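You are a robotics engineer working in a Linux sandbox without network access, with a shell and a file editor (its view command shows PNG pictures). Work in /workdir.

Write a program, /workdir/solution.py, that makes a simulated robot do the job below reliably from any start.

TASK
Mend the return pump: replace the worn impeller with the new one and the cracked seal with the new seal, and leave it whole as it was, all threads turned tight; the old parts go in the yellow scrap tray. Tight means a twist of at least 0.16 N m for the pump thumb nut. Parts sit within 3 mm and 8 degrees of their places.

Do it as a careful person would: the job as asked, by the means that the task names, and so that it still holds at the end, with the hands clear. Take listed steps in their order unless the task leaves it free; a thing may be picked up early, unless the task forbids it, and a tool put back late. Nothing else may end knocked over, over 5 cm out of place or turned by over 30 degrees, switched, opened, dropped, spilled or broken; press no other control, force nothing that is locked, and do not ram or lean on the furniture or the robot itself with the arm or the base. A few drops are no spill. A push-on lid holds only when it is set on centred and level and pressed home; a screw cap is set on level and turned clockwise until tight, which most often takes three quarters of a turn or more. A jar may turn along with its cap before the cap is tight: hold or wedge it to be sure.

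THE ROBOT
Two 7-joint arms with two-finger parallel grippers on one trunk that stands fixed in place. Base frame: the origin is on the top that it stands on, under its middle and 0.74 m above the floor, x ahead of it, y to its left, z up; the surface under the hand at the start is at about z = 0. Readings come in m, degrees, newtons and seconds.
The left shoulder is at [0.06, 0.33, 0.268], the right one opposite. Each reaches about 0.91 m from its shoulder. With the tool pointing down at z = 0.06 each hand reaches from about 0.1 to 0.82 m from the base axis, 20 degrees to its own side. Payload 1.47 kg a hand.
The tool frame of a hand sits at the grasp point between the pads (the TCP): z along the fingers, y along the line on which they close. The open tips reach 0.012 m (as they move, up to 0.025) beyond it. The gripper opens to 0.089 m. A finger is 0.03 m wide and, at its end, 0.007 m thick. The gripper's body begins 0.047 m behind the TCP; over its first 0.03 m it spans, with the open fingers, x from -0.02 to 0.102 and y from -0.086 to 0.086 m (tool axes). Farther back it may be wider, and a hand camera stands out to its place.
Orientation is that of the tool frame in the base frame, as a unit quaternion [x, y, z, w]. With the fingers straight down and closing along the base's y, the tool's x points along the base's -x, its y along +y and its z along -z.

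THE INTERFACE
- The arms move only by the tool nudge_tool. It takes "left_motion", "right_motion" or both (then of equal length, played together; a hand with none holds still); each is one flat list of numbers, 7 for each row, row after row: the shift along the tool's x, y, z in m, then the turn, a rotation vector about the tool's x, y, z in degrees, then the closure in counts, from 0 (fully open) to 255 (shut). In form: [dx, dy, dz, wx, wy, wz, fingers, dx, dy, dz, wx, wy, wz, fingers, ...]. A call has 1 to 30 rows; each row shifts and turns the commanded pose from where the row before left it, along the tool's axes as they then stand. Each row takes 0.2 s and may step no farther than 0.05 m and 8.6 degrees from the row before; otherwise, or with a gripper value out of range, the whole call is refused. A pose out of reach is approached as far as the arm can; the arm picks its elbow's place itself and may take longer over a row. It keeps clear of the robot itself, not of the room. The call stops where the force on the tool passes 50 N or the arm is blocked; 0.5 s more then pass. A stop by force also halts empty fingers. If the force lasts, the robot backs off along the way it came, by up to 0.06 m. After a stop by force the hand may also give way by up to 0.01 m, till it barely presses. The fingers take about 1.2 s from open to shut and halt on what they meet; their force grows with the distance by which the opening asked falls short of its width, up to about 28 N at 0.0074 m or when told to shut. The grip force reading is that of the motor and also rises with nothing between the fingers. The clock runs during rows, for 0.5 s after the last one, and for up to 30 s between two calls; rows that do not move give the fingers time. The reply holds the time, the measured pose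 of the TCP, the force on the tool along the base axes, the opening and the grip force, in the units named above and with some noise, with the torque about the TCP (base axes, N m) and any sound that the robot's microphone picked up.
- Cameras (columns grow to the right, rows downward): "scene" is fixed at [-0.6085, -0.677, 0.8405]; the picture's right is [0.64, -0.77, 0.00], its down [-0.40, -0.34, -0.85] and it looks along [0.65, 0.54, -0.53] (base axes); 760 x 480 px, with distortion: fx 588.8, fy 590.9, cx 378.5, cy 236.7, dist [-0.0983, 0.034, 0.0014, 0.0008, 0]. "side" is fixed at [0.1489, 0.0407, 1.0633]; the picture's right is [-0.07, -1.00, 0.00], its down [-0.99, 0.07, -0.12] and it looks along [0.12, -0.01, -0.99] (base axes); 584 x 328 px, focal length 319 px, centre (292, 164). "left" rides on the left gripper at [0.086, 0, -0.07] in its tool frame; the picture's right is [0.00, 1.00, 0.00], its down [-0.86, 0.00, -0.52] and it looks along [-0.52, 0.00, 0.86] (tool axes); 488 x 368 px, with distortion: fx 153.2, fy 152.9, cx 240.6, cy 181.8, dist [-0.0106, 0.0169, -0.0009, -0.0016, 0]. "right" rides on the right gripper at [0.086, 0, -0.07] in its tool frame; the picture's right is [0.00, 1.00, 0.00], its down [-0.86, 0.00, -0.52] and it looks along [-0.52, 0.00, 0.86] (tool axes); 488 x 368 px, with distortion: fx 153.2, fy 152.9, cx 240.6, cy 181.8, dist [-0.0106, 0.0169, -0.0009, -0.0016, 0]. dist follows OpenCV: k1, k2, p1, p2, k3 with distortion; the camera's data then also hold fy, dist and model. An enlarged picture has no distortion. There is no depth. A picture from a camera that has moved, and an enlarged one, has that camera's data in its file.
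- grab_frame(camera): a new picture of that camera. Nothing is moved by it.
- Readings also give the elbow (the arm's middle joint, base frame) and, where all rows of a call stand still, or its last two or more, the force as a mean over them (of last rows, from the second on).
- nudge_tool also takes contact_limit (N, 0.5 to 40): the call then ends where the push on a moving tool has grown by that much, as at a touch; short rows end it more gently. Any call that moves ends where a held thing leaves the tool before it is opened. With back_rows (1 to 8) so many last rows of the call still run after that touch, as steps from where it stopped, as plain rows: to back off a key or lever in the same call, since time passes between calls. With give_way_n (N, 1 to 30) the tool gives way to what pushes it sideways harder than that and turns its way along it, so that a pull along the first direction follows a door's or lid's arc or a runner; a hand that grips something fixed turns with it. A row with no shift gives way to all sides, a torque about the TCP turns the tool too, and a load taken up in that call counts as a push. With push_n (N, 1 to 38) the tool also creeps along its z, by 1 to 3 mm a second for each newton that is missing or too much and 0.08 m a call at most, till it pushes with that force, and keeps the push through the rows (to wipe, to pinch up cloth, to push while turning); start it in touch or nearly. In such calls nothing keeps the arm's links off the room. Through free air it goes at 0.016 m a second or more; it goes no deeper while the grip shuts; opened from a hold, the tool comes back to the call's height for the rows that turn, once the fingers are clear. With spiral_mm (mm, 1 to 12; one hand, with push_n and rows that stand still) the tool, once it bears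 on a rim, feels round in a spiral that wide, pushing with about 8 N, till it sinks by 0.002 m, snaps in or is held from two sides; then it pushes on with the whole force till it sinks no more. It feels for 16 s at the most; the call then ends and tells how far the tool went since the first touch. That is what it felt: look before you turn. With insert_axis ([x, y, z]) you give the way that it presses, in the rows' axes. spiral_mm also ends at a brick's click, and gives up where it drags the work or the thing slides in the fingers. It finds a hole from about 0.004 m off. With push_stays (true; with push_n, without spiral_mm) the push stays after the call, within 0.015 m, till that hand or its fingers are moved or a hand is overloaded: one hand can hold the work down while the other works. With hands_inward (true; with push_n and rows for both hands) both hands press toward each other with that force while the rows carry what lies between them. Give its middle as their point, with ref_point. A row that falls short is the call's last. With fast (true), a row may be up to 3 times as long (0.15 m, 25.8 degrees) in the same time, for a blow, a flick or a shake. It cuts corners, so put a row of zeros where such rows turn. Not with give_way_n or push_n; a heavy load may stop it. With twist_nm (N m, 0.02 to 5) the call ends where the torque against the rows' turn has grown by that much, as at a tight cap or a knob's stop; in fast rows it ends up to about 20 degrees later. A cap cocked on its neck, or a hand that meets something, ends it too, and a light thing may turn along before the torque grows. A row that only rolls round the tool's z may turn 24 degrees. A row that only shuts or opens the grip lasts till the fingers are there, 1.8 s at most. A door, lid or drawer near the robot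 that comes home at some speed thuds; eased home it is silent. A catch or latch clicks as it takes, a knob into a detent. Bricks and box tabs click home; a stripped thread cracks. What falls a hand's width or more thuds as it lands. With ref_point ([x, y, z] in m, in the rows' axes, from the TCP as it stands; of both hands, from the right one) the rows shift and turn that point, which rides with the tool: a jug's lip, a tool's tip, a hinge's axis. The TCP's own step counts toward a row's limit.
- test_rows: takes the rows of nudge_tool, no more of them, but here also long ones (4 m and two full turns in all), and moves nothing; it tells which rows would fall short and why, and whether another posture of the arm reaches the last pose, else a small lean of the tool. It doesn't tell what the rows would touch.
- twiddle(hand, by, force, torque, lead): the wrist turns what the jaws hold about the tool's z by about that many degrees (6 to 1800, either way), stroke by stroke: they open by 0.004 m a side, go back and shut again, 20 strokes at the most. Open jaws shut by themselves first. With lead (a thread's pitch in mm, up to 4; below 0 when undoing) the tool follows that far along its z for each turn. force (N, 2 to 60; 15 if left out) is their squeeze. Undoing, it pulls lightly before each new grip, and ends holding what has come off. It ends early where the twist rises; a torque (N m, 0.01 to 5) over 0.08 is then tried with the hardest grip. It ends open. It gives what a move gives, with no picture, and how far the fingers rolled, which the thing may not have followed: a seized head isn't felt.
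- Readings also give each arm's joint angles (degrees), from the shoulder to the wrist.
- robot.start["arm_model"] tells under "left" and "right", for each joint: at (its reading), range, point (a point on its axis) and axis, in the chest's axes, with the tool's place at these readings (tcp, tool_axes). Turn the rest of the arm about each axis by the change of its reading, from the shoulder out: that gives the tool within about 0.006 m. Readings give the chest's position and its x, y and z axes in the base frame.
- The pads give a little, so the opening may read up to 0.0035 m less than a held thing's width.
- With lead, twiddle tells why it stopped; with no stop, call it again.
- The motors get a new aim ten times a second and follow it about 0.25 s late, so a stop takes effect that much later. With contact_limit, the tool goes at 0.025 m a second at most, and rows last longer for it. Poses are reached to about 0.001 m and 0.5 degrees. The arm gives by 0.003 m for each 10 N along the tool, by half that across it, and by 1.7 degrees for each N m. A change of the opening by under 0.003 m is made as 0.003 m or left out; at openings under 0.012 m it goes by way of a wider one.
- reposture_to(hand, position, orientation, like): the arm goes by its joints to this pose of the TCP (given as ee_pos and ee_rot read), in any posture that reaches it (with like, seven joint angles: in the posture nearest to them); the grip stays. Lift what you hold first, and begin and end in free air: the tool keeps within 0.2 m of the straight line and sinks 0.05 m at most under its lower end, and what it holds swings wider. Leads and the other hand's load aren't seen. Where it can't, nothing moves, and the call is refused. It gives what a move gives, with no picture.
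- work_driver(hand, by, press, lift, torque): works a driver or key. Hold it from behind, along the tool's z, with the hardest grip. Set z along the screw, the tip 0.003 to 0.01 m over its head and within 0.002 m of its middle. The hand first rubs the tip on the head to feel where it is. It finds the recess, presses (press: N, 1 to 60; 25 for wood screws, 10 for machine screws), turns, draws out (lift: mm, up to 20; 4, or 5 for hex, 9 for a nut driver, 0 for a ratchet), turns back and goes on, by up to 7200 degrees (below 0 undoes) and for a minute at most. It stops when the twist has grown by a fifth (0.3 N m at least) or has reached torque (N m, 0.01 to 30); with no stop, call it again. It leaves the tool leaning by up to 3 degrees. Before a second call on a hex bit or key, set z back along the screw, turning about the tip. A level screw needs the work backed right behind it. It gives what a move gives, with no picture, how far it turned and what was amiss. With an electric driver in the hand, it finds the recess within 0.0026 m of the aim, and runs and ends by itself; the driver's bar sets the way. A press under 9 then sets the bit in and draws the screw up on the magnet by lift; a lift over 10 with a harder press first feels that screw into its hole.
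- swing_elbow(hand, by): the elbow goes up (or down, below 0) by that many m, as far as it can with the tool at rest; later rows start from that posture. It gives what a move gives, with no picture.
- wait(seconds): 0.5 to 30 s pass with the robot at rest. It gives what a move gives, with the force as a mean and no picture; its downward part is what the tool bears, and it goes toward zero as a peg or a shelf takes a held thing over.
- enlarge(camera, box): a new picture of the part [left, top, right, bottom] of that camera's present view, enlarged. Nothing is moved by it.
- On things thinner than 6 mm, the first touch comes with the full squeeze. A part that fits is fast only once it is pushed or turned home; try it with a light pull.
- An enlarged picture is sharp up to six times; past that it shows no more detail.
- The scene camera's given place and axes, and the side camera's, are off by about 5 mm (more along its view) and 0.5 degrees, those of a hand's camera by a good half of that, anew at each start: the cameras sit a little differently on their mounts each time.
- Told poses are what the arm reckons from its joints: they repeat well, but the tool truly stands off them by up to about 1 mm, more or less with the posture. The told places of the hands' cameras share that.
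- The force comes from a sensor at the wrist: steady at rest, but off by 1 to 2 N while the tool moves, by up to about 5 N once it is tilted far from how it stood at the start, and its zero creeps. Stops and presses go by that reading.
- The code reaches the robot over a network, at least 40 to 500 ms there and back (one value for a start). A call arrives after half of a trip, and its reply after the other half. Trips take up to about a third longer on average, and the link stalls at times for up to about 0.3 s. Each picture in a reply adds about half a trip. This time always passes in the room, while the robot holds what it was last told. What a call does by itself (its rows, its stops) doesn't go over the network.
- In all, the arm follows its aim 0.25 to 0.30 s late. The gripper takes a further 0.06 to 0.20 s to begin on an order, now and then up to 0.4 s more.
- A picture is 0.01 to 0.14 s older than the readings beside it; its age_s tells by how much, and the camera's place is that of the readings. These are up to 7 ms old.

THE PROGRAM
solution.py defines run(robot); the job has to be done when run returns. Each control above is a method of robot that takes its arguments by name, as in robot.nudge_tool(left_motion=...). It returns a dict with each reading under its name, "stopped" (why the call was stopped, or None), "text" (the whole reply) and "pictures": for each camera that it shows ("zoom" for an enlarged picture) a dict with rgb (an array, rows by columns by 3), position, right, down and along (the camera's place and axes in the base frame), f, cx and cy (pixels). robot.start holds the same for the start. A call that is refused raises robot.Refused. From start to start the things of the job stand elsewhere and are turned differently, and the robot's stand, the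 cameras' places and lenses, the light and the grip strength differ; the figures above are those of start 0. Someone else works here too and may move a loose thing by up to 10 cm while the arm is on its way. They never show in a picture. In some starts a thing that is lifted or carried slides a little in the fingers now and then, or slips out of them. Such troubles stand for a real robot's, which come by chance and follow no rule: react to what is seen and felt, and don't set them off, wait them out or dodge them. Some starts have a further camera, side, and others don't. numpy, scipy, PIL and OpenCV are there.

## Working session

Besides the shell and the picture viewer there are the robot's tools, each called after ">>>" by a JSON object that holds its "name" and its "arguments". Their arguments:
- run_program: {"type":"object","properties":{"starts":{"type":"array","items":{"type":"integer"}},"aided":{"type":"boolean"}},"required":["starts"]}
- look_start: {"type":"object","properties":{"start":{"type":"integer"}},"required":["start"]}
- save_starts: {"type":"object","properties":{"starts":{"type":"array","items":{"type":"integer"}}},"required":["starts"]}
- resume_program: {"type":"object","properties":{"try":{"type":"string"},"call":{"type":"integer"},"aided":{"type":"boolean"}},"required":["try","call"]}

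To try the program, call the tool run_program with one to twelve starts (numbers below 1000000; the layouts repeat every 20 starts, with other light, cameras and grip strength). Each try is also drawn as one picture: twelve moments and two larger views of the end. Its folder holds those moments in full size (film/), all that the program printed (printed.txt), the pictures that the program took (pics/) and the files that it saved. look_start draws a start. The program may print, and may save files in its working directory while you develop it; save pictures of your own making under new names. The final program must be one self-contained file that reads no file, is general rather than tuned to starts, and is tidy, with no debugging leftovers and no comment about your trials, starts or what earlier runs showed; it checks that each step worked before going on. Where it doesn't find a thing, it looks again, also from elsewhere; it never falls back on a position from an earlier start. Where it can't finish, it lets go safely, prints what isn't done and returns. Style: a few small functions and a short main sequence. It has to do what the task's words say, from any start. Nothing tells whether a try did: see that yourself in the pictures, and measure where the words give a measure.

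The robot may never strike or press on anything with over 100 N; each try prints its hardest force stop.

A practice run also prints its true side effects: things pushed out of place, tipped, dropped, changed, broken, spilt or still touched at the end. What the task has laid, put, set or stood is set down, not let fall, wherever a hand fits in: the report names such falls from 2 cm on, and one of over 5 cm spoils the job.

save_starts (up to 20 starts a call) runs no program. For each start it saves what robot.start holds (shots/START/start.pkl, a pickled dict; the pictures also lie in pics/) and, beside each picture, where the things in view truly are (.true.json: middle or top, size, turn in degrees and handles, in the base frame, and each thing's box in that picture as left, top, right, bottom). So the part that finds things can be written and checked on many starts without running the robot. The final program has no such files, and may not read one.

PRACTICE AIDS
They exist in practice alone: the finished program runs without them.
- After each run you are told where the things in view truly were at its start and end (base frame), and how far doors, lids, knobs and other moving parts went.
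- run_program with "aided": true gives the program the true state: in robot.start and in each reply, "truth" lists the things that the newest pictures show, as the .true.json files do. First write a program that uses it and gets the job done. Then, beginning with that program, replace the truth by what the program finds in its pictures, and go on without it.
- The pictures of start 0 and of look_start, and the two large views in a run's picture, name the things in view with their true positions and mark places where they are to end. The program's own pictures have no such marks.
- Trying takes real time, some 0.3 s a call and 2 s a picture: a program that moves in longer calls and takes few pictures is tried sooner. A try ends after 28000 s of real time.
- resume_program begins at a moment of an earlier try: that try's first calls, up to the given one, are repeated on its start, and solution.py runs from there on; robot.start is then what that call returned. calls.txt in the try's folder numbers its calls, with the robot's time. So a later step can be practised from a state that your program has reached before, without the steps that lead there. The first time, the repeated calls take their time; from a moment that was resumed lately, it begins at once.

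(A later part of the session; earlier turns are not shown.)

```bash
cd /workdir; cat src/a_base.py src/b_arm.py
```

```text
"""Mend the return pump: new impeller and seal in, old ones to the scrap tray, nuts tight."""
from itertools import product

import cv2
import numpy as np
from scipy.ndimage import map_coordinates
from scipy.optimize import least_squares
from scipy.spatial.transform import Rotation

UP = np.array([0.0, 0.0, 1.0])

# The robot (m).
SHOULDERS = {"left": np.array([0.06, 0.33, 0.268]), "right": np.array([0.06, -0.33, 0.268])}
WRIST_LENGTH, NEAREST, FARTHEST = 0.268, 0.24, 0.715
FULL_GAP, TIP_REACH = 0.0888, 0.025
CAMERA_IN_TOOL = np.array([0.086, 0.0, -0.07])
CAMERA_AXES = np.array([[0.0, -0.857, -0.515], [1.0, 0.0, 0.0], [0.0, -0.515, 0.857]])
ROBOT_POSTS = [((0.06, 0.33), 0.065, 0.4), ((0.06, -0.33), 0.065, 0.4), ((0.0, 0.0), 0.055, 0.13)]
TRAVEL_Z, SURVEY_Z = 0.20, 0.34

# The parts (m).
STUD_SPAN, STUD_TOP = 0.096, 0.119
NUT_TOP, NUT_HEIGHT, NUT_HOLE = 0.126, 0.017, 0.003
EAR_TOP, EAR_HEIGHT, EAR_HOLE = 0.109, 0.026, 0.0035
IMPELLER_TOP, IMPELLER_HEIGHT = 0.096, 0.052
SEAL_SEAT, SEAL_RADIUS = 0.0805, 0.024
TRAY_HALF, TRAY_FLOOR, TRAY_RIM = np.array([0.08, 0.05]), 0.004, 0.03

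# The search: stations of the right hand (x, y, yaw), and patches (colour, z, inner, outer, least share).
SURVEYS = [[(0.42, 0.0, -90), (0.2, 0.12, 10)], [(0.35, 0.12, -150), (0.5, -0.1, -30), (0.3, 0.05, 20)]]
SEAL_PATCH = "red", 0.02, 0.02, 0.028, 0.08
IMPELLER_PATCH = "blue", 0.04, 0, 0.018, 0.1
TRAY_PATCH = "yellow", 0.015, 0, 0.08, 0.2


class Trouble(Exception):
    """A step did not work."""


# ---------------------------------------------------------------- geometry

def turn(axis, degrees):
    return Rotation.from_euler(axis, degrees, degrees=True).as_matrix()


def pointing_down(yaw):
    """Axes of a tool that points down; its camera looks toward the heading yaw."""
    return turn("z", yaw) @ np.diag([-1.0, 1.0, -1.0])


def heading(v):
    return float(np.degrees(np.arctan2(v[1], v[0])))


def toward(degrees):
    return turn("z", degrees)[:, 0]


def yaw_of(axes):
    return heading(axes[:, 1]) - 90


def wrap(degrees, period=360):
    return (degrees + period / 2) % period - period / 2


def at(p, z):
    return np.array([p[0], p[1], z])


def raised(pose, by):
    return pose[0] + by * UP, pose[1]


def placed(pose, hold):
    """The tool's pose for a part in this pose that is held that way."""
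    return pose[0] + pose[1] @ hold[0], pose[1] @ hold[1]


def apart(p, q):
    return float(np.hypot(p[0] - q[0], p[1] - q[1]))


def rotvec(matrix):
    return Rotation.from_matrix(matrix).as_rotvec()


def rotmat(vector):
    return Rotation.from_rotvec(vector).as_matrix()


# ---------------------------------------------------------------- one arm

class Arm:
    """One arm with its gripper and camera. A pose is a pair: the TCP and the tool's axes."""

    def __init__(self, robot, side):
        self.robot, self.side, self.shoulder = robot, side, SHOULDERS[side]
        self.sign = 1 if side == "right" else -1
        self.reply = robot.start
        self.aim, self.gap_asked = self.pose(), FULL_GAP
        self.mount, self.studs, self.resting = np.zeros(6), None, False

    def read(self, name):
        return np.array(self.reply[f"{self.side}_{name}"], float)

    def pose(self):
        return self.read("ee_pos"), Rotation.from_quat(self.read("ee_rot")).as_matrix()

    def gap(self):
        return float(self.read("finger_gap"))

    def bearing(self, p):
        return heading(p - self.shoulder)

    def wrist_of(self, pose):
        """Where the wrist stands from the shoulder, and its roll: 0 with the camera outward."""
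        wrist = pose[0] - WRIST_LENGTH * pose[1][:, 2] - self.shoulder
        return wrist, wrap(heading(wrist) + 180 - yaw_of(pose[1]))

    def upright(self, p, roll=0):
        return np.array(p, float), pointing_down(self.bearing(p) + 180 - roll)

    def over(self, pose, z=TRAVEL_Z, nearest=NEAREST):
        """The pose taken to height z, and shifted into reach if it has to be."""
        p, axes = at(pose[0], z), pose[1]
        wrist = self.wrist_of((p, axes))[0]
        radius = np.hypot(*wrist[:2])
        wanted = np.clip(radius, nearest, np.sqrt((FARTHEST - 0.01) ** 2 - wrist[2] ** 2))
        return p + toward(heading(wrist)) * (wanted - radius), axes

    def strain(self, pose):
        """0 for a pose that is easy on the arm, rising to infinity at its limits."""
        wrist, roll = self.wrist_of(pose)
        excess = np.array([(0.36 - np.hypot(*wrist[:2])) / (0.36 - NEAREST),
                           (np.linalg.norm(wrist) - 0.6) / (FARTHEST - 0.6), (abs(roll) - 30) / 115])
        return np.inf if excess.max() > 1 else float(np.sum(np.maximum(excess, 0) ** 2))

    def path(self, goals, step):
        """Poses through the goals, round the arm's own base and within the wrist's range."""
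        poses, roll = [], self.sign * self.read("joint angles")[6]
        for (p0, r0), (p1, r1) in zip([self.aim] + goals, goals):
            spin = wrap(yaw_of(r1) - yaw_of(r0))
            roll += wrap(self.bearing(p1) - self.bearing(p0)) - spin
            if abs(roll) > 195:
                spin, roll = spin + 360 * np.sign(roll), roll - 360 * np.sign(roll)
            tilt = rotvec(r0.T @ turn("z", -spin) @ r1)
            least = min(0.28, apart(p0, self.shoulder), apart(p1, self.shoulder))
            line = [p + toward(self.bearing(p)) * max(0, least - apart(p, self.shoulder))
                    for p in np.linspace(p0, p1, 41)]
            length = np.r_[0, np.cumsum(np.linalg.norm(np.diff(line, axis=0), axis=1) + 1e-9)]
            count = max(length[-1] / step, (abs(spin) + np.degrees(np.linalg.norm(tilt))) / 8.3, 1)
            poses.append([(np.array([np.interp(t * length[-1], length, c) for c in np.transpose(line)]),
                           turn("z", t * spin) @ r0 @ rotmat(t * tilt))
                          for t in np.linspace(0, 1, int(np.ceil(count)) + 1)[1:]])
        return poses

    def rows(self, poses, gap=None):
        counts = np.clip(255 * (1 - (self.gap_asked if gap is None else gap) / FULL_GAP), 0, 255)
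        flat = []
        for (p0, r0), (p1, r1) in zip([self.aim] + poses, poses):
            flat += [*(r0.T @ (p1 - p0)), *np.degrees(rotvec(r0.T @ r1)), counts]
        return {f"{self.side}_motion": [float(v) for v in flat]}

    def can_reach(self, goals, gap=None):
        poses = [pose for leg in self.path(goals, 0.04) for pose in leg[::-max(3, len(leg) // 4)][::-1]]
        try:
            return "fall short" not in self.robot.test_rows(**self.rows(poses, gap))["text"]
        except self.robot.Refused:
            return False

    def follow(self, poses, **limits):
        """Go through the poses; returns why the arm stopped, or None."""
        for i in range(0, len(poses), 30):
            part = poses[i:i + 30]
            self.reply = self.robot.nudge_tool(**self.rows(part), **limits)
            if self.reply["stopped"] or "push_n" in limits:
                self.aim = self.pose()
                return self.reply["stopped"]
            self.aim = part[-1]
        if np.linalg.norm(self.read("force")) < 2.5:
            (p, r), (p_true, r_true) = self.aim, self.pose()
            share = 0.4 if np.linalg.norm(p_true - p) < 0.0015 else 1
            self.aim = p + share * (p_true - p), r @ rotmat(share * rotvec(r.T @ r_true))
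        return None

    def go(self, pose, step=0.04):
        """Move through free air."""
        stopped = self.follow(self.path([pose], step)[0])
        if stopped or np.linalg.norm(self.pose()[0] - pose[0]) > 0.012:
            raise Trouble(f"the {self.side} arm did not get through: {stopped or 'it fell short'}")

    def settle(self, pose):
        """Move through free air, to a fraction of a millimetre."""
        for _ in range(3):
            self.go(pose)
            if apart(self.pose()[0], pose[0]) < 0.0005:
                break

    def touch(self, pose, force=3, step=0.003):
        """Move toward the pose until something is felt; returns the height then left over it."""
        self.follow(self.path([pose], step)[0], contact_limit=force)
        return self.pose()[0][2] - pose[0][2]

    def rise(self, z=TRAVEL_Z):
        """Straight up out of the work, then on to the height z."""
        if self.aim[0][2] < 0.12:
            self.go(raised(self.aim, 0.05), 0.015)
        if self.aim[0][2] < z - 0.005:
            self.go(self.over(self.aim, z, 0), 0.02)

    def jump(self, pose):
        """Go by the joints to a pose high in free air, with the elbow up; returns whether it could."""
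        wrist, roll = self.wrist_of(pose)
        try:
            self.reply = self.robot.reposture_to(
                hand=self.side, position=pose[0].tolist(), orientation=Rotation.from_matrix(pose[1]).as_quat().tolist(),
                like=[self.sign * heading(wrist), 0, 0, 100, 0, 80, self.sign * roll])
        except self.robot.Refused:
            return False
        self.aim, self.resting = self.pose(), False
        return not self.reply["stopped"]

    def rest(self):
        """Stand the arm up, out of the other one's way."""
        if not self.resting:
            self.rise(SURVEY_Z - 0.04)
            p, axes = self.upright(at(self.shoulder + 0.48 * toward(25 * self.sign), 0.85))
            self.resting = self.jump((p, axes @ turn("y", 70)))

    def fingers(self, gap):
        self.gap_asked = gap
        self.follow([self.aim])
        return self.gap()

    def twiddle(self, degrees, **limits):
        """Turn a nut along its thread with the hardest grip; returns what the robot tells of it."""
        self.reply = self.robot.twiddle(hand=self.side, by=degrees, force=60, lead=float(np.sign(degrees)), **limits)
        self.aim, self.gap_asked = self.pose(), 0 if self.read("grasp_force") > 5 else self.gap()
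        return self.reply["text"]

    def look(self, p=None, radius=None):
        """A picture of the surroundings of p, or of all that the camera sees."""
        box = np.array([0, 0, 488, 368])
        if p is not None:
            tcp, axes = self.pose()
            x, y, z = CAMERA_AXES.T @ (axes.T @ (p - tcp) - CAMERA_IN_TOOL)
            half = np.minimum(153 * radius / max(z, 0.01) * np.array([4 / 3, 1]), [244, 184])
            middle = np.clip(np.array([241, 182]) + 153 * np.array([x, y]) / z, half, box[2:] - half)
            box = np.r_[middle - half, middle + half]
        reply = self.robot.enlarge(camera=self.side, box=[int(v) for v in box])
        return View(reply["pictures"]["zoom"], self.mount)
```

```bash
cd /workdir; cat src/c_see.py
```

```text
# ---------------------------------------------------------------- pictures

class View:
    """A hand camera's picture. mount is how far that camera sits off its told place."""

    def __init__(self, picture, mount):
        self.rgb = picture["rgb"].astype(np.float32)
        self.f, self.centre = picture["f"], np.array([picture["cx"], picture["cy"]])
        self.place, self.mount = np.array(picture["position"], float), mount
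        self.axes = rotmat(rotvec(np.transpose([picture[k] for k in ("right", "down", "along")])))
        self.light = np.log(self.rgb.mean(axis=2) + 8)

    def camera(self):
        return self.place + self.axes @ self.mount[:3], self.axes @ rotmat(self.mount[3:])

    def pixels(self, points):
        place, axes = self.camera()
        local = (points - place) @ axes
        return self.centre + self.f * local[..., :2] / np.maximum(local[..., 2:], 1e-3)

    def on_level(self, pixel, z):
        place, axes = self.camera()
        ray = axes @ np.r_[(pixel - self.centre) / self.f, 1]
        return place + ray * (z - place[2]) / ray[2]

    def sample(self, image, points):
        uv = self.pixels(points).astype(np.float32)
        return cv2.remap(image, uv[..., 0], uv[..., 1], cv2.INTER_LINEAR, None, cv2.BORDER_REPLICATE)

    def rescaled(self, p, ratio):
        """Where a thing seen at p is, if it is truly ratio times as large."""
        return self.camera()[0] + (p - self.camera()[0]) * ratio

    def covers(self, points):
        uv = self.pixels(points)
        return (uv > 1).all(-1) & (uv < np.array(self.light.shape[::-1]) - 2).all(-1)

    def shows(self, points):
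        """Which points lie in the picture and not behind the open gripper."""
        x, y = np.moveaxis((self.pixels(points) - self.centre) / self.f, -1, 0)
        finger = (y > 0.13) & (abs(x) > 0.36) & (abs(x) < 0.42 + 1.7 * y)
        return self.covers(points) & ~finger & (y < 0.78)

    def coloured(self, colour):
        r, g, b = np.moveaxis(np.log(cv2.GaussianBlur(self.rgb, (0, 0), 0.7) + 6), 2, 0)
        margin = {"red": np.minimum(r - g, r - b) - 0.6,
                  "blue": np.minimum(b - r - 0.4, b - g - 0.15),
                  "yellow": np.minimum(g - b - 0.8, 0.55 - (r - g))}[colour]
        return np.clip(0.5 + margin * 4, 0, 1)


def grid(middle, half, step):
    """Points on a level square; the first index runs along x, the second along y."""
    ticks = np.arange(-round(half / step), round(half / step) + 1) * step
    x, y = np.meshgrid(ticks, ticks, indexing="ij")
    return middle + np.stack([x, y, 0 * x], axis=-1)


def band(inner, outer, step):
    """A kernel that averages over a ring."""
    size = np.linalg.norm(grid(np.zeros(3), outer + step, step), axis=-1)
    kernel = np.clip((outer - size) / step + 0.5, 0, 1) * np.clip((size - inner) / step + 0.5 + (inner == 0), 0, 1)
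    return (kernel / kernel.sum()).astype(np.float32)


def mean_over(image, inner, outer, step):
    return cv2.filter2D(image.astype(np.float32), -1, band(inner, outer, step))


def peaks(score, points, least, spacing, most=8):
    """The best places of a score map, best first."""
    found, score = [], score.copy()
    while len(found) < most and score.max() > least:
        found.append(points[np.unravel_index(score.argmax(), score.shape)])
        score[np.linalg.norm(points - found[-1], axis=-1) < spacing] = -np.inf
    return found


def hole_score(view, points, radius):
    """About 1 at the middle of a dark round hole of this radius, whatever the light."""
    step = points[1, 0, 0] - points[0, 0, 0]
    light = cv2.GaussianBlur(view.sample(view.light, points), (0, 0), max(1, 0.0003 / step))
    slope = np.array(np.gradient(light, step))
    slope /= np.hypot(*slope) + 30
    kernel = band(radius - 0.0004, radius + 0.0004, step)
    out = grid(np.zeros(3), step * (len(kernel) // 2), step) / radius
    return sum(cv2.filter2D(slope[k], -1, (kernel * out[..., k]).astype(np.float32)) for k in (0, 1))


SPOKES = np.array([toward(angle) for angle in range(0, 360, 6)])


def circle_through(points, clear, middle, radius):
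    """Middle and radius of the level circle through the clear points, and the share that fits."""
    def miss(c):
        return (np.linalg.norm(points[:, :2] - c[:2], axis=1) - c[2]) * clear / 0.0001

    c = np.r_[middle[:2], radius]
    for width in (5, 1.5):
        c = least_squares(miss, c, loss="cauchy", f_scale=width, x_scale=0.001).x
    return at(c, middle[2]), c[2], float(np.mean(clear & (abs(miss(c)) < 3)))


def fit_circle(view, middle, radius, reach):
    """The level circle near this one where it gets lighter outward."""
    ticks = np.linspace(radius - reach, radius + reach, 81)
    light = np.exp(view.sample(view.light, middle + SPOKES[:, None] * ticks[:, None]))
    rise = np.gradient(cv2.GaussianBlur(light, (0, 1), 0.00015 / (reach / 40)), axis=1)
    clear = rise.max(axis=1) > 0.25 * np.percentile(rise.max(axis=1), 70)
    return circle_through(middle + SPOKES * ticks[rise.argmax(axis=1)][:, None], clear, middle, radius)


def find_holes(view, middle, half, radius):
    """Middles of the dark round holes of this radius on the level of middle, nearest first."""
    points = grid(middle, half, 0.0004)
    found = []
    for guess in peaks(hole_score(view, points, radius) * view.covers(points), points, 0.45, 0.01):
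        centre, size, share = fit_circle(view, guess, radius, 0.0012)
        if share > 0.55 and abs(size / radius - 1) < 0.2:
            found.append(centre)
    return sorted(found, key=lambda p: apart(p, middle))


def find_hole_pair(view, middle, half, radius):
    """Two holes as far apart as the studs, or None."""
    holes = find_holes(view, middle, half, radius)
    pairs = [(p, q) for i, p in enumerate(holes) for q in holes[:i] if abs(apart(p, q) / STUD_SPAN - 1) < 0.08]
    return np.array(min(pairs, key=lambda pair: apart(sum(pair) / 2, middle))) if pairs else None


def patch_near(view, colour, middle, half, inner, outer, least):
    """Where a ring or disc near middle has most of this colour, or None."""
    points = grid(middle, half + outer, 0.001)
    mask = view.sample(view.coloured(colour), points) * view.covers(points)
    return next(iter(peaks(mean_over(mask, inner, outer, 0.001), points, least, outer, 1)), None)


def see_seal(view, guess, half):
    """The middle of the red ring; its size tells its height."""
    middle = patch_near(view, "red", guess, half, 0.02, 0.028, 0.25)
    ticks, red = np.linspace(0.012, 0.036, 97), view.coloured("red")
    for _ in range(3):
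        if middle is None:
            return None
        runs = view.sample(red, middle + SPOKES[:, None] * ticks[:, None])
        width = runs.sum(axis=1) * (ticks[1] - ticks[0])
        line = middle + SPOKES * (runs @ ticks / (runs.sum(axis=1) + 1e-6))[:, None]
        middle, radius, share = circle_through(line, (width > 0.005) & (width < 0.012), middle, SEAL_RADIUS)
        middle = view.rescaled(middle, SEAL_RADIUS / radius) if 0.015 < radius < 0.035 else None
    return middle if share > 0.4 else None


def fit_star(view, guess, half):
    """The hub of an impeller's eight vanes on the level of guess, and how clearly they show."""
    step = 0.0004
    points = grid(guess, half + 0.02, step)
    light = cv2.GaussianBlur(view.sample(np.log(view.rgb.max(axis=2) + 8), points), (0, 0), 1)
    x, y, _ = np.moveaxis(grid(np.zeros(3), 0.018, step), -1, 0)
    size, scores = np.hypot(x, y), []
    for phase in range(0, 45, 3):
        off = size * np.sin(np.radians(wrap(np.degrees(np.arctan2(y, x)) - phase, 45))) / 0.0012
        ridge = (1 - off ** 2) * np.exp(-off ** 2 / 2)
        inside = (size > 0.006) & (size < 0.017)
        kernel = (ridge - ridge[inside].mean()) * inside
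        scores.append(cv2.filter2D(light, -1, (kernel / abs(kernel).sum()).astype(np.float32)))
    score = np.max(scores, axis=0) * (np.linalg.norm(points - guess, axis=-1) < half)
    weight = np.maximum(score - 0.9 * score.max(), 0)
    return np.tensordot(weight, points, 2) / (weight.sum() + 1e-12), float(score.max())


def see_impeller(view, guess, half):
    """The hub of the blue impeller, if it stands upright."""
    middle = patch_near(view, "blue", guess - 0.006 * UP, half, 0, 0.018, 0.3)
    if middle is None:
        return None
    hub, clearness = fit_star(view, at(middle, guess[2]), 0.012)
    note("star", hub, clearness)  #D
    return hub if clearness > 0.14 else None


def see_nut(view, guess, half):
    """The hole in the light top of a nut."""
    for hole in find_holes(view, guess, half, NUT_HOLE):
        top, around = (np.median(view.sample(view.light, hole + SPOKES[None] * r)) for r in (0.008, 0.02))
        if top > around + 0.05:
            return hole
    return None


def see_ears(view, guess, half):
    """The holes in the cover's ears; their distance tells their height."""
    ears = find_hole_pair(view, guess, half + STUD_SPAN / 2, EAR_HOLE)
    return None if ears is None else view.rescaled(ears, STUD_SPAN / apart(*ears))


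def see_tray(view, guess, half):
    """The middle of the yellow tray's rim and the heading of its long side."""
    points = grid(at(guess, TRAY_RIM), half + 0.1, 0.001)
    mask = (view.sample(view.coloured("yellow"), points) * view.covers(points) > 0.5).astype(np.uint8)
    outlines = cv2.findContours(cv2.morphologyEx(mask, cv2.MORPH_OPEN, np.ones((3, 3))),
                                cv2.RETR_EXTERNAL, cv2.CHAIN_APPROX_NONE)[0]
    if not outlines:
        return None
    (j, i), sides, angle = cv2.minAreaRect(max(outlines, key=cv2.contourArea))
    if np.abs(np.sort(sides)[::-1] * 0.001 - 2 * TRAY_HALF).max() > 0.02:
        return None
    return points[0, 0] + 0.001 * np.array([i, j, 0]), (90 if sides[0] > sides[1] else 0) - angle


class Survey:
    """What wide views from above tell of the table: where things are and where it is free."""

    STEP = 0.004

    def __init__(self, views):
        self.views = views
        self.points = grid(np.array([0.45, 0.0, 0.0]), 0.56, self.STEP)
        seen = np.array([v.shows(self.points) for v in views])
        edges = np.array([self.busy(v) for v in views])
        self.robot = self.near([(p, radius) for p, radius, _ in ROBOT_POSTS])
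        self.clutter = ((edges & seen).sum(axis=0) > (~edges & seen).sum(axis=0)) & ~self.robot
        self.room = self.distance_to(self.clutter | self.robot | ~seen.any(axis=0))

    def near(self, discs):
        return np.any([np.linalg.norm(self.points - at(p, 0), axis=-1) < radius for p, radius in discs], axis=0)

    def distance_to(self, mask):
        return cv2.distanceTransform((~mask).astype(np.uint8), cv2.DIST_L2, 5) * self.STEP

    def closed(self, mask, radius):
        disc = (band(0, radius, self.STEP) > 0).astype(np.uint8)
        return cv2.morphologyEx(mask.astype(np.uint8), cv2.MORPH_CLOSE, disc) > 0

    def busy(self, view):
        slope = np.hypot(*np.gradient(cv2.GaussianBlur(view.light, (0, 0), 1.0)))
        return self.closed(view.sample(slope, self.points) > 0.028, 0.026)

    def heights(self, known):
        """A bound on the height of the clutter outside the known discs: wide things may be tall."""
        return np.minimum(1.3 * self.distance_to(~self.closed(self.clutter & ~self.near(known), 0.04)), 0.27)

    def value_at(self, image, points):
        cells = np.clip(np.round((points - self.points[0, 0]) / self.STEP).astype(int), 0, len(image) - 1)
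        return image[cells[..., 0], cells[..., 1]]

    def merged(self, measure, z):
        """The mean of a measure over the views, on the level z."""
        points = self.points + z * UP
        seen = np.array([v.shows(points) for v in self.views])
        values = np.array([v.sample(measure(v), points) for v in self.views])
        return (values * seen).sum(axis=0) / (seen.sum(axis=0) + 0.5)

    def patches(self, colour, z, inner, outer, least):
        """Where a ring or disc at height z has this colour, best first."""
        score = mean_over(self.merged(lambda v: v.coloured(colour), z), inner, outer, self.STEP)
        return peaks(score * ~self.robot, self.points + z * UP, least, 2 * outer + 0.02, 3)

    def pumps(self):
        """Places with two light nuts to either side of something dark, best first."""
        light = self.merged(lambda v: v.light - np.median(v.light[:200]), NUT_TOP)
        spot, cells = mean_over(light, 0, 0.012, self.STEP), np.moveaxis(np.indices(light.shape), 0, -1)
        nut = spot - mean_over(light, 0.016, 0.024, self.STEP)
        shifts = [toward(angle)[:2] * STUD_SPAN / 2 / self.STEP for angle in range(0, 180, 5)]
        pair = np.max([np.minimum(*[map_coordinates(nut, np.moveaxis(cells + sign * shift, -1, 0), order=1)
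                                    for sign in (1, -1)]) for shift in shifts], axis=0)
        score = np.minimum(pair, -mean_over(light, 0, 0.024, self.STEP))
        return peaks(score * ~self.robot, self.points + NUT_TOP * UP, 0.1, 0.06, 5)
```

```bash
cd /workdir; cat src/d_bench.py src/z_dev.py
```

```text
# ---------------------------------------------------------------- the parts

class Part:
    """A loose part. Its place is the middle of the face or ring that the camera measures."""

    def __init__(self, name, see, holds, opening, gaps, height, radius, top):
        self.name, self.see, self.holds, self.opening, self.gaps = name, see, holds, opening, gaps
        self.height, self.radius, self.top = height, radius, top
        self.place = self.heading = None

    def poses(self, place):
        """The poses that it may have at a place; a round part is the same at every heading."""
        headings = range(0, 360, 15) if self.heading is None else [self.heading]
        return [(place, turn("z", h)) for h in headings]


def hold_at(tips, lean, yaw):
    """A hold: the tool's pose in the part's own axes, given by where the fingertips are."""
    axes = turn("y", lean) @ pointing_down(yaw)
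    return np.array(tips) - TIP_REACH * axes[:, 2], axes


def make_nut():
    return Part("thumb nut", see_nut, [hold_at([0, 0, -0.0115], 0, 0)], 0.04, (0.02, 0.027), NUT_HEIGHT, 0.013, 0.017)


def make_cover():
    return Part("cover", see_ears, [hold_at([0, 0, 0.008], 0, yaw) for yaw in (90, -90)],
                0.044, (0.026, 0.033), EAR_HEIGHT, 0.06, 0.05)


def make_impeller(name, see):
    holds = [hold_at([0, 0, -0.0125 + abs(lean) * 0.0002], lean, 0) for lean in (0, 15, -15, 28, -28)]
    return Part(name, see, holds, 0.05, (0.031, 0.041), IMPELLER_HEIGHT, 0.02, 0.052)


def make_seal(name, see):
    holds = [hold_at([0.021, 0, -0.0013], 7, yaw) for yaw in (90, -90)]
    return Part(name, see, holds, 0.018, (0.003, 0.015), 0.0025, 0.027, 0.032)


def outline(gap):
    """Points on the outside of the gripper, in its own axes."""
    fingers = [(x, side * (gap / 2 + thick), z) for x in (-0.015, 0, 0.015) for side in (-1, 1)
               for thick, z in ((0.007, 0.025), (0.016, -0.005), (0.035, -0.03))]
    body = [(x, y, -0.047) for x in np.linspace(-0.03, 0.11, 8) for y in np.linspace(-0.07, 0.07, 7)]
    return np.array(fingers + body)


# ---------------------------------------------------------------- the workplace

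class Bench:
    """Both arms and what is known of the table. One arm works while the other one rests."""

    def __init__(self, robot):
        self.arms = [Arm(robot, side) for side in SHOULDERS]
        self.nuts, self.cover = [make_nut(), make_nut()], make_cover()
        self.new_impeller, self.new_seal = make_impeller("new impeller", see_impeller), make_seal("new seal", see_seal)
        self.old_impeller, self.old_seal = make_impeller("worn impeller", None), make_seal("cracked seal", None)
        self.parts = [*self.nuts, self.cover, self.new_impeller, self.new_seal, self.old_impeller, self.old_seal]
        self.survey = self.heights = self.studs = self.tray = None

    def pump(self, z):
        return at(self.studs.mean(axis=0), z)

    def rest(self, but=None):
        for arm in self.arms * 2:
            if arm is not but:
                arm.rest()

    def use(self, arm, p=None):
        """Bring this arm in high over the pump, or over p, in an easy posture."""
        self.rest(but=arm)
        if arm.studs is not None:
            self.studs = arm.studs
        arm.rise(SURVEY_Z - 0.04)
        if not arm.jump(arm.over(arm.upright(self.pump(0) if p is None else p), SURVEY_Z, 0.36)):
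            raise Trouble(f"the {arm.side} arm cannot come to the work")

    def handiest(self, p):
        return min(self.arms, key=lambda arm: abs(apart(p, arm.shoulder) - 0.48))

    def look_round(self, stations):
        """Survey the table with each hand camera; stations are (x, y, yaw) for the right arm."""
        views = []
        for arm in self.arms[::-1]:
            self.rest(but=arm)
            arm.rise(SURVEY_Z - 0.04)
            arm.fingers(FULL_GAP)
            for x, y, yaw in stations:
                if arm.jump((np.array([x, y * arm.sign, SURVEY_Z]), pointing_down(yaw * arm.sign))):
                    views.append(arm.look())
        self.survey = Survey(views)

    def obstacles(self, but):
        """Upright cylinders (middle, radius, top) that the gripper should keep clear of."""
        closed = self.cover.place is None
        found = ROBOT_POSTS + [(self.pump(0), 0.036, 0.133 if closed else 0.083), (self.pump(0), 0.08, 0.03)]
        found += [(stud, 0.013 if closed else 0.005, NUT_TOP if closed else STUD_TOP) for stud in self.studs]
        found += [] if but in (self.old_impeller, self.old_seal) else [(self.tray, 0.09, TRAY_RIM)]
        return found + [(p.place, p.radius, p.top) for p in self.parts if p.place is not None and p is not but]

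    def crowding(self, pose, part):
        """0 for a pose with room round the gripper, more the closer it comes to things."""
        points = pose[0] + outline(part.opening) @ pose[1].T
        gaps = [np.maximum(np.hypot(*(points[:, :2] - middle[:2]).T) - radius, points[:, 2] - top).min()
                for middle, radius, top in self.obstacles(part)]
        gaps.append((points[:, 2] + 0.03 - self.survey.value_at(self.heights, points)).min() - 0.02)
        return float(np.sum(np.maximum(1 - np.array(gaps) / 0.02, 0) ** 2))

    def free_spots(self, part):
        """Poses for putting a part by on the bare table, handy to the pump."""
        survey, pump = self.survey, self.pump(0)
        points, room = survey.points[::3, ::3], survey.room[::3, ::3]
        for middle, radius, top in self.obstacles(part):
            room = np.minimum(room, np.linalg.norm(points - at(middle, 0), axis=-1) - radius - min(0.5 * top, 0.06))
        way = np.array([survey.value_at(self.heights, pump + t * (points - pump)) for t in np.linspace(0, 1, 40)])
        reach = np.linalg.norm(points - at(self.handiest(pump).shoulder, 0), axis=-1)
        score = (8 * np.minimum(room - part.radius, 0.04) - np.linalg.norm(points - pump, axis=-1)
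                 - 2 * np.maximum(abs(reach - 0.48) - 0.12, 0))
        fit = (room > part.radius + 0.012) & (way.max(axis=0) == 0) & (points[..., 0] > 0.1)
        return [(spot + part.height * UP, turn("z", h))
                for spot in peaks(np.where(fit, score, -9), points, -8, 0.05, 2) for h in range(0, 360, 15)]

    def plan(self, part, sources, targets):
        """The easiest arm, hold, source and target for a move of this part; the arm is brought in."""
        def best(arm, hold, poses):
            strains = [(arm.strain(placed(pose, hold)), pose) for pose in poses]
            return sorted(((strain + self.crowding(placed(pose, hold), part) + tilt_cost(pose[1]), pose)
                           for strain, pose in strains if strain < np.inf), key=lambda option: option[0])[:8]

        plans = [(cost + more + tilt_cost(-hold[1]), arm, hold, source, target)
                 for arm in self.arms if arm.studs is not None for hold in part.holds
                 for (cost, source), (more, target) in product(best(arm, hold, sources), best(arm, hold, targets))]
        present, reached = None, {}
        for cost, arm, hold, *ends in sorted(plans, key=lambda plan: plan[0]):
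            keys = [(id(arm), id(hold), id(end)) for end in ends]
            for key, end in zip(keys, ends):
                if key not in reached and all(reached.get(k, True) for k in keys):
                    if arm is not present:
                        self.use(arm)
                        present = arm
                    pose = placed(end, hold)
                    reached[key] = arm.can_reach([arm.over(pose), pose], part.opening)
            if all(reached.get(key) for key in keys):
                if arm is not present:
                    self.use(arm)
                note("plan", part.name, arm.side, round(cost, 2), "tests", len(reached), [(placed(e, hold)[0].round(3), round(arm.wrist_of(placed(e, hold))[1]), round(np.degrees(np.arccos(min(1, -placed(e, hold)[1][2, 2])))), round(self.crowding(placed(e, hold), part), 2)) for e in ends])  #D
                return arm, hold, *ends
        raise Trouble(f"neither arm has a way to move the {part.name}")


def tilt_cost(axes):
    return 10 * (1 - axes[2, 2])


# ---- development wrapper
import time as _time, traceback as _tb
np.set_printoptions(suppress=True, linewidth=200)
_log = open("log.txt", "w") if __name__ != "offline" else None
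def note(*a): print("#", *a, file=_log, flush=True)
class _Spy:
    def __init__(s, robot):
        s.r, s.start, s.Refused, s.n, s.T = robot, robot.start, robot.Refused, 0, {}
        s.last = {}; s.truth(robot.start)
    def truth(s, o):
        for t in o.get("truth") or []:
            if t["name"] in ("pump leaflet",): continue
            s.last[t["name"]] = t
            c = t.get("centre", t.get("top")); key = (tuple(c), t.get("tilt"))
            old = s.T.setdefault(t["name"], [])
            if key not in old:
                old.append(key); del old[:-3 if "nut" in t["name"] else -1]
                print("   T", t["name"], c, t.get("yaw"), t.get("tilt"), file=_log)
    def __getattr__(s, name):
        f = getattr(s.r, name)
        def call(**k):
            s.n += 1
            args = {a: (len(v) // 7 if "motion" in a else np.round(v, 3).tolist() if isinstance(v, list) else v) for a, v in k.items() if a not in ("orientation", "like", "box")}
            try: o = f(**k)
            except s.Refused as e:
                print(s.n, name, args, "REFUSED", str(e)[:200], file=_log, flush=True); raise
            h = k.get("hand") or k.get("camera") or ("left" if "left_motion" in k else "right")
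            extra = [l for l in o["text"].split("\n") if not l.startswith(("left", "right", "chest", "clock"))]
            if name == "test_rows":
                print(s.n, "test", h, o["text"][:160].replace("\n", " ") if "fall short" in o["text"] else "ok", file=_log, flush=True)
            elif name in ("enlarge", "grab_frame"): print(s.n, "pic", h, file=_log, flush=True)
            else:
                for a in ("left_motion", "right_motion", "hand", "position"): args.pop(a, None)
                print(s.n, name[:3], h[0], "t", o["clock"], o[h + "_ee_pos"], "F", o[h + "_force"], "gap", o[h + "_finger_gap"], o[h + "_grasp_force"], "q", [round(q) for q in o[h + "_joint angles"]], args or "", [e[:150] for e in extra] or "", file=_log, flush=True)
            s.truth(o)
            return o
        return call
import pickle as _pk, zlib as _zl, base64 as _b64
_RESUME = globals().get("_RESUME")
def _copy(o, d):
    for k, v in d.items(): setattr(o, k, v)
def checkpoint(robot, bench, name):
    global _RESUME
    bench.skip = False
    if _RESUME:
        d = _pk.loads(_zl.decompress(_b64.b64decode(_RESUME)))
        if d["name"] != name:
            bench.skip = True; return bench
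        _RESUME = None
        for o, e in zip(bench.arms + bench.parts, d["objects"]): _copy(o, e)
        _copy(bench, d["bench"]); bench.survey = Survey.__new__(Survey); _copy(bench.survey, d["survey"])
        bench.survey.points = grid(np.array([0.45, 0.0, 0.0]), 0.56, Survey.STEP); robot.n = d["n"]
    note("STEP", name, "after call", robot.n)
    if bench.survey is not None:
        plain = lambda o, *no: {k: v for k, v in vars(o).items() if k not in no}
        d = dict(name=name, n=robot.n, objects=[plain(a, "robot", "reply") for a in bench.arms] + [{k: v for k, v in vars(p).items() if k in ("place", "heading", "state", "stance")} for p in bench.parts],
                 bench={k: v for k, v in vars(bench).items() if k not in ("arms", "parts", "nuts", "survey", "robot") and not isinstance(v, (Part, Arm))}, survey=plain(bench.survey, "views", "points"))
        open("state_%d.txt" % robot.n, "w").write(_b64.b64encode(_zl.compress(_pk.dumps(d))).decode())
    return bench
_run = run
def run(robot):
    t = _time.time()
    try: _run(_Spy(robot))
    except Exception:
        note("EXC", _tb.format_exc())
        print(_tb.format_exc().strip().split("\n")[-1])
    note("wall", round(_time.time() - t))
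```

```bash
cd /workdir; cat src/e_steps.py
```

```text
# ---------------------------------------------------------------- finding things

def find_pump(bench):
    """The tops of the two thumb nuts, or None."""
    for guess in bench.survey.pumps():
        arm = bench.handiest(guess)
        bench.use(arm, guess)
        nuts = find_hole_pair(arm.look(guess, 0.09), guess, 0.08, NUT_HOLE)
        if nuts is not None:
            return nuts
    return None


def find_everything(bench):
    for stations in SURVEYS:
        bench.look_round(stations)
        found = [next(iter(bench.survey.patches(*patch)), None) for patch in (SEAL_PATCH, IMPELLER_PATCH, TRAY_PATCH)]
        bench.studs = find_pump(bench)
        note("found", found, bench.studs)  #D
        if all(place is not None for place in found + [bench.studs]):
            bench.new_seal.place, bench.new_impeller.place, bench.tray = found[0], at(found[1], IMPELLER_HEIGHT), found[2]
            bench.heights = bench.survey.heights(zip([bench.pump(0)] + found, (0.12, 0.15, 0.06, 0.13)))
            return
    raise Trouble("the pump, the spares or the tray are not to be seen")


def calibrate(bench, arm):
    """Look at the nuts from all round: this tells both the studs' places and the camera's mount."""
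    bench.use(arm)
    middle, sights = bench.pump(NUT_TOP), []
    for roll, z in ((0, SURVEY_Z), (-110, 0.2), (-40, 0.175), (40, 0.175), (110, 0.2)):
        pose = arm.over(arm.upright(middle, roll), z, 0.3)
        if arm.can_reach([pose]):
            arm.go(pose)
            view = arm.look(middle, 0.07)
            nuts = find_hole_pair(view, middle, 0.075, NUT_HOLE)
            if nuts is not None:
                sights.append((view, view.pixels(np.array(sorted(nuts, key=lambda p: apart(p, bench.studs[0]))))))

    def misses(x):
        arm.mount[:], studs = x[:6], x[6:].reshape(2, 2)
        seen = np.array([[view.on_level(pixel, NUT_TOP)[:2] for pixel in pixels] for view, pixels in sights])
        return np.r_[(seen - studs).ravel() / 0.0002, x[:3] / 0.003, x[3:6] / 0.005, (apart(*studs) - STUD_SPAN) / 0.0001]

    if len(sights) >= 3:
        fit = least_squares(misses, np.r_[np.zeros(6), bench.studs[:, :2].ravel()], x_scale=0.001)
        note("calibrated", arm.side, len(sights), (fit.x * 1000).round(1), abs(fit.fun).max())  #D
        if abs(misses(fit.x)).max() < 5:
            arm.studs = np.c_[fit.x[6:].reshape(2, 2), [NUT_TOP] * 2]


def sight(arm, part):
    """Look for a part where it was, then farther round; notes its place and tells how far that changed."""
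    before, seen = part.place, None
    for half in (0.03, 0.13):
        if seen is None:
            seen = part.see(arm.look(before, half + part.radius), before, half)
    if seen is None:
        raise Trouble(f"the {part.name} is not to be seen")
    if seen.ndim == 2:
        part.heading += wrap(heading(seen[1] - seen[0]) - part.heading, 180)
        seen = seen.mean(axis=0)
    part.place = seen
    note("sight", part.name, seen.round(4), part.heading)  #D
    return apart(seen, before)


def sight_tray(bench, arm):
    """The tray's middle and the direction of its long side, seen from above it."""
    for roll in (None, -100, 0, 100):
        pose = arm.over((bench.tray, arm.aim[1]) if roll is None else arm.upright(bench.tray, roll))
        if arm.strain(pose) < np.inf and arm.can_reach([pose]):
            arm.go(pose)
            seen = see_tray(arm.look(bench.tray, 0.2), bench.tray, 0.12)
            if seen is not None:
                bench.tray = seen[0]
                note("tray", seen)  #D
                return seen[0], toward(seen[1])
    raise Trouble("the tray is not to be seen")


# ---------------------------------------------------------------- handling

def check_hold(arm, part):
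    if not part.gaps[0] < arm.gap() < part.gaps[1]:
        raise Trouble(f"the {part.name} is not in the fingers")


def reach_for(arm, part, pose, slack=0.003):
    """Bring the open fingers down round a part."""
    arm.go(arm.over(pose))
    arm.go(raised(pose, 0.03))
    arm.settle(raised(pose, 0.018))
    if arm.touch(pose, 4) > slack:
        raise Trouble(f"something is in the way of the fingers at the {part.name}")


def grip(arm, part, gap=0):
    arm.fingers(gap)
    check_hold(arm, part)


def lift(arm, part):
    arm.go(raised(arm.aim, 0.012), 0.004)
    arm.go(raised(arm.aim, 0.035), 0.012)
    arm.rise()
    check_hold(arm, part)
    part.place = None


def carry(arm, part, pose, height):
    """Bring a held part to this height over its pose."""
    arm.go(arm.over(pose), 0.025)
    arm.go(raised(pose, height), 0.02)
    check_hold(arm, part)


def let_go(arm, part):
    arm.fingers(part.opening)
    arm.go(raised(arm.aim, 0.02), 0.01)
    arm.rise()


def take_loose(bench, part, targets):
    """Pick a part up from the table so that it can go on to a target; returns arm, hold and target."""
    for _ in range(4):
        arm, hold, source, target = bench.plan(part, part.poses(part.place), targets)
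        arm.fingers(part.opening)
        arm.go(arm.over(placed(source, hold)))
        if sight(arm, part) > 0.015:
            continue
        arm.go(raised(placed((part.place, source[1]), hold), 0.05))
        if sight(arm, part) < 0.01:
            stance = source[1] if part.heading is None else turn("z", part.heading)
            reach_down(arm, part, placed((part.place, stance), hold))
            grip(arm, part)
            lift(arm, part)
            return arm, hold, target
    raise Trouble(f"the {part.name} does not stay in one place")


def reach_down(arm, part, pose, slack=0.003):
    arm.settle(raised(pose, 0.018))
    if arm.touch(pose, 4) > slack:
        raise Trouble(f"something is in the way of the fingers at the {part.name}")


def set_down(arm, part, pose, slack):
    """Lower a held part until it stands, and let go."""
    carry(arm, part, pose, slack + 0.006)
    if arm.touch(raised(pose, -0.008)) < 0.002:
        raise Trouble(f"there is nothing to stand the {part.name} on")
    let_go(arm, part)


def put_by(arm, part, hold, spot):
    set_down(arm, part, placed(spot, hold), 0.01)
    part.place = spot[0]
    if part.heading is not None:
        part.heading = heading(spot[1][:, 0])
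    sight(arm, part)


def feel_home(arm, part, pose, force):
    """Lower a held part into its seat, feeling round for it if it bears on the rim."""
    left = arm.touch(raised(pose, -0.004)) - 0.004
    note("home", part.name, round(left, 4))  #D
    if left > 0.0025:
        axis = arm.aim[1].T @ -UP
        arm.follow([arm.aim] * 3, push_n=force, spiral_mm=5, insert_axis=axis.tolist())
        left = arm.touch(raised((at(arm.aim[0], pose[0][2]), pose[1]), -0.004)) - 0.004
        note("home after spiral", part.name, round(left, 4))  #D
    if left > 0.0025:
        raise Trouble(f"the {part.name} does not go home")


# ---------------------------------------------------------------- the steps

def undo_nut(bench, index):
    nut = bench.nuts[index]
    arm, hold, source, spot = bench.plan(nut, nut.poses(bench.studs[index]), bench.free_spots(nut))
    arm.fingers(nut.opening)
    reach_for(arm, nut, placed((arm.studs[index], source[1]), hold))
    if not any("come off" in arm.twiddle(-1800) for _ in range(3)):
        raise Trouble("a thumb nut does not come off")
    lift(arm, nut)
    put_by(arm, nut, hold, spot)


def take_cover_off(bench):
    cover = bench.cover
    cover.heading = heading(bench.studs[1] - bench.studs[0])
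    arm, hold, source, spot = bench.plan(cover, cover.poses(bench.pump(EAR_TOP)), bench.free_spots(cover))
    arm.fingers(cover.opening)
    reach_for(arm, cover, placed((bench.pump(EAR_TOP), source[1]), hold))
    grip(arm, cover)
    lift(arm, cover)
    put_by(arm, cover, hold, spot)


def tray_poses(bench, part, middle, along):
    """Poses for an old part in the tray: the impeller at the far end, the seal at the near one."""
    along = along * np.sign(along @ (middle - bench.pump(0)))
    if part is bench.old_seal:
        place, headings = middle - 0.04 * along, [heading(along)]
    else:
        place, headings = middle + 0.04 * along, range(0, 360, 20)
    leans = [rotmat(np.radians(lean) * toward(arm.bearing(middle) - 90)) for arm in bench.arms for lean in (12, 24)]
    foot = at(place, TRAY_FLOOR)
    return [(foot + part.height * lean[:, 2], lean @ turn("z", h)) for lean in [np.eye(3)] + leans for h in headings]


def look_at_tray(bench):
    arm = min((a for a in bench.arms if a.studs is not None), key=lambda a: abs(apart(bench.tray, a.shoulder) - 0.5))
    bench.use(arm)
    return sight_tray(bench, arm)


def scrap_impeller(bench):
    part = bench.old_impeller
    middle, along = look_at_tray(bench)
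    arm, hold, source, target = bench.plan(part, part.poses(bench.pump(IMPELLER_TOP)), tray_poses(bench, part, middle, along))
    arm.fingers(part.opening)
    reach_for(arm, part, raised(placed((bench.pump(IMPELLER_TOP), source[1]), hold), 0.0015))
    grip(arm, part)
    lift(arm, part)
    set_down(arm, part, placed(target, hold), 0.015)
    part.place = target[0]
    arm.look(middle, 0.12)  #D


def seal_poses(bench):
    """Poses of a seal in its seat that leave the fingers clear of the studs."""
    line = heading(bench.studs[1] - bench.studs[0])
    return [(bench.pump(SEAL_SEAT), turn("z", line + side + h)) for side in (90, -90) for h in (0, 15, -15, 30, -30)]


def scrap_seal(bench):
    part = bench.old_seal
    middle, along = look_at_tray(bench)
    arm, hold, source, target = bench.plan(part, seal_poses(bench), tray_poses(bench, part, middle, along))
    arm.fingers(part.opening)
    pose = placed((bench.pump(SEAL_SEAT), source[1]), hold)
    reach_for(arm, part, raised(pose, -0.003), 0.0055)
    grip(arm, part, 0.007)
    # The spigot leaves the fingers little of the wall: lay the ring beside its seat and take it deeper.
    aside = pose[0] + 0.012 * source[1][:, 0], pose[1]
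    arm.go(raised(arm.aim, 0.007), 0.004)
    arm.go(raised(aside, 0.008), 0.006)
    check_hold(arm, part)
    arm.touch(aside)
    arm.fingers(part.opening)
    arm.touch(raised(aside, -0.005))
    arm.look(bench.pump(SEAL_SEAT), 0.05)  #D
    grip(arm, part)
    lift(arm, part)
    arm.look(arm.aim[0] - 0.025 * UP, 0.06)  #D
    set_down(arm, part, placed(target, hold), 0.015)
    arm.look(middle, 0.12)  #D


def held_offset(arm, part, hold):
    """How far a held part is seen to sit off the place that its hold gives it."""
    tcp, axes = arm.pose()
    expected = tcp - axes @ hold[1].T @ hold[0]
    seen = part.see(arm.look(expected, part.radius + 0.012), expected, 0.012)
    note("held", part.name, None if seen is None else ((seen.reshape(-1, 3).mean(axis=0) - expected) * 1000).round(1))  #D
    return None if seen is None else seen - expected


def fit_seal(bench):
    seal = bench.new_seal
    arm, hold, target = take_loose(bench, seal, seal_poses(bench))
    pose = placed((bench.pump(SEAL_SEAT), target[1]), hold)
    carry(arm, seal, pose, 0.02)
    offset = held_offset(arm, seal, hold)
    if offset is not None:
        pose = pose[0] - at(offset, 0), pose[1]
    arm.settle(raised(pose, 0.009))
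    note("seal touch", arm.touch(raised(pose, -0.004)) - 0.004)
    arm.fingers(seal.opening)
    arm.go(raised(arm.aim, 0.025), 0.01)
    arm.fingers(2 * SEAL_RADIUS - 0.007)
    press = bench.pump(SEAL_SEAT + 0.0025 + TIP_REACH), pointing_down(yaw_of(pose[1]))
    arm.settle(raised(press, 0.012))
    note("seal press", arm.touch(raised(press, -0.008), 10, 0.002) - 0.008)
    arm.go(raised(press, 0.06))
    seal.place = bench.pump(SEAL_SEAT)
    sight(arm, seal)
    if np.linalg.norm(seal.place - bench.pump(SEAL_SEAT)) > 0.003:
        raise Trouble("the new seal is not in its seat")
    seal.place = None


def fit_impeller(bench):
    part = bench.new_impeller
    arm, hold, target = take_loose(bench, part, part.poses(bench.pump(IMPELLER_TOP)))
    pose = placed((bench.pump(IMPELLER_TOP), target[1]), hold)
    carry(arm, part, pose, 0.05)
    held_offset(arm, part, hold)
    arm.settle(raised(pose, 0.043))
    feel_home(arm, part, pose, 10)
    let_go(arm, part)
    part.place = bench.pump(IMPELLER_TOP)
    if sight(arm, part) > 0.0015:
        raise Trouble("the new impeller is not in its seat")
    part.place = None


def fit_cover(bench):
    cover = bench.cover
    seat = bench.pump(EAR_TOP), turn("z", heading(bench.studs[1] - bench.studs[0]))
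    arm, hold, _ = take_loose(bench, cover, [seat])
    seat = bench.pump(EAR_TOP), turn("z", heading(bench.studs[1] - bench.studs[0]))
    pose = placed(seat, hold)
    carry(arm, cover, pose, 0.05)
    ears = held_offset(arm, cover, hold)
    if ears is not None:
        twist = wrap(heading(ears[1] - ears[0]) - heading((arm.pose()[1] @ hold[1].T)[:, 0]), 180)
        pose = pose[0] - at(ears.mean(axis=0), 0), turn("z", -twist) @ pose[1]
        note("twist", twist)  #D
    arm.settle(raised(pose, 0.042))
    feel_home(arm, cover, pose, 10)
    let_go(arm, cover)
    arm.look(bench.pump(EAR_TOP), 0.07)  #D


def fit_nut(bench, index):
    nut = bench.nuts[index]
    arm, hold, target = take_loose(bench, nut, nut.poses(bench.studs[index]))
    pose = raised(placed((arm.studs[index], target[1]), hold), 0.006)
    carry(arm, nut, pose, 0.02)
    held_offset(arm, nut, hold)
    arm.settle(raised(pose, 0.01))
    feel_home(arm, nut, pose, 8)
    if not any("torque asked" in arm.twiddle(1800, torque=0.22) for _ in range(3)):
        raise Trouble("a thumb nut does not come tight")
    let_go(arm, nut)
    nut.place = arm.studs[index]
    if sight(arm, nut) > 0.001:
        raise Trouble("a thumb nut is not down on the cover")
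    nut.place = None


def get_ready(bench):
    find_everything(bench)
    for arm in bench.arms:
        calibrate(bench, arm)


STEPS = [
    ("find the pump and the spares", get_ready),
    ("undo the first nut", lambda bench: undo_nut(bench, 0)),
    ("undo the second nut", lambda bench: undo_nut(bench, 1)),
    ("take the cover off", take_cover_off),
    ("scrap the worn impeller", scrap_impeller),
    ("scrap the cracked seal", scrap_seal),
    ("fit the new seal", fit_seal),
    ("fit the new impeller", fit_impeller),
    ("fit the cover", fit_cover),
    ("tighten the first nut", lambda bench: fit_nut(bench, 0)),
    ("tighten the second nut", lambda bench: fit_nut(bench, 1)),
]


def run(robot):
    bench = Bench(robot)
    try:
        for name, step in STEPS:
            bench = checkpoint(robot, bench, name)  #D
            if bench.skip: continue  #D
            step(bench)
        bench.rest()
        print("done")
    except Trouble as trouble:
        print("not done:", trouble)
        raise  #D
```

```bash
cd /workdir; sed -n 44,52p runs/027_start12/calls.txt | cut -c1-200; grep -n "^# STEP" runs/027_start12/log.txt; grep -c . solution.py; grep -n "def trial" solution.py
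```

```text
44 53.5 s nudge_tool
45 53.6 s enlarge
46 53.8 s test_rows
47 56.2 s nudge_tool
48 56.3 s enlarge
49 58.1 s nudge_tool
50 61.0 s reposture_to
51 63.0 s reposture_to
52 63.1 s test_rows
8:# STEP find the pump and the spares after call 0
62:# STEP undo the first nut after call 48
931
1060:def trial(bench):
```

>>> {"name": "resume_program", "arguments": {"try": "027_start12", "call": 48, "aided": true}}

```text
start 12: the program ran to its end; ended at 388 s after 74 calls; force stops 0; side effects: none; picture: runs/028_start12/film.png
truly, at the start (base frame, m): new seal middle [0.343, -0.27, 0.02], turned -102.0 degrees; new impeller middle [0.159, -0.256, 0.026], turned 7.0 degrees; pump cover middle [0.197, -0.08, 0.108], turned -90.0 degrees; pump thumb nut middle [0.21, -0.032, 0.118], turned -90.0 degrees; pump thumb nut middle [0.21, -0.128, 0.118], turned -90.0 degrees; svc scrap top [0.205, 0.204, 0.004], turned -126.0 degrees; spares board middle [0.351, -0.231, 0.016], turned -102.0 degrees; pump leaflet middle [0.575, -0.084, 0.133], turned -79.0 degrees
truly, at the end (base frame, m): new seal middle [0.343, -0.27, 0.02], turned -102.0 degrees; new impeller middle [0.159, -0.256, 0.026], turned 7.0 degrees; pump cover middle [0.197, -0.08, 0.108], turned -90.0 degrees; pump thumb nut middle [0.21, -0.032, 0.118], turned -90.0 degrees; pump thumb nut middle [0.21, -0.128, 0.118], turned -87.0 degrees; svc scrap top [0.205, 0.204, 0.004], turned -126.0 degrees; spares board middle [0.351, -0.231, 0.016], turned -102.0 degrees; yellow scrap tray middle [0.205, 0.204, 0.015], turned -126.0 degrees; pump leaflet middle [0.575, -0.084, 0.133], turned -79.0 degrees
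not done: end
<run_path>.Trouble: end
```

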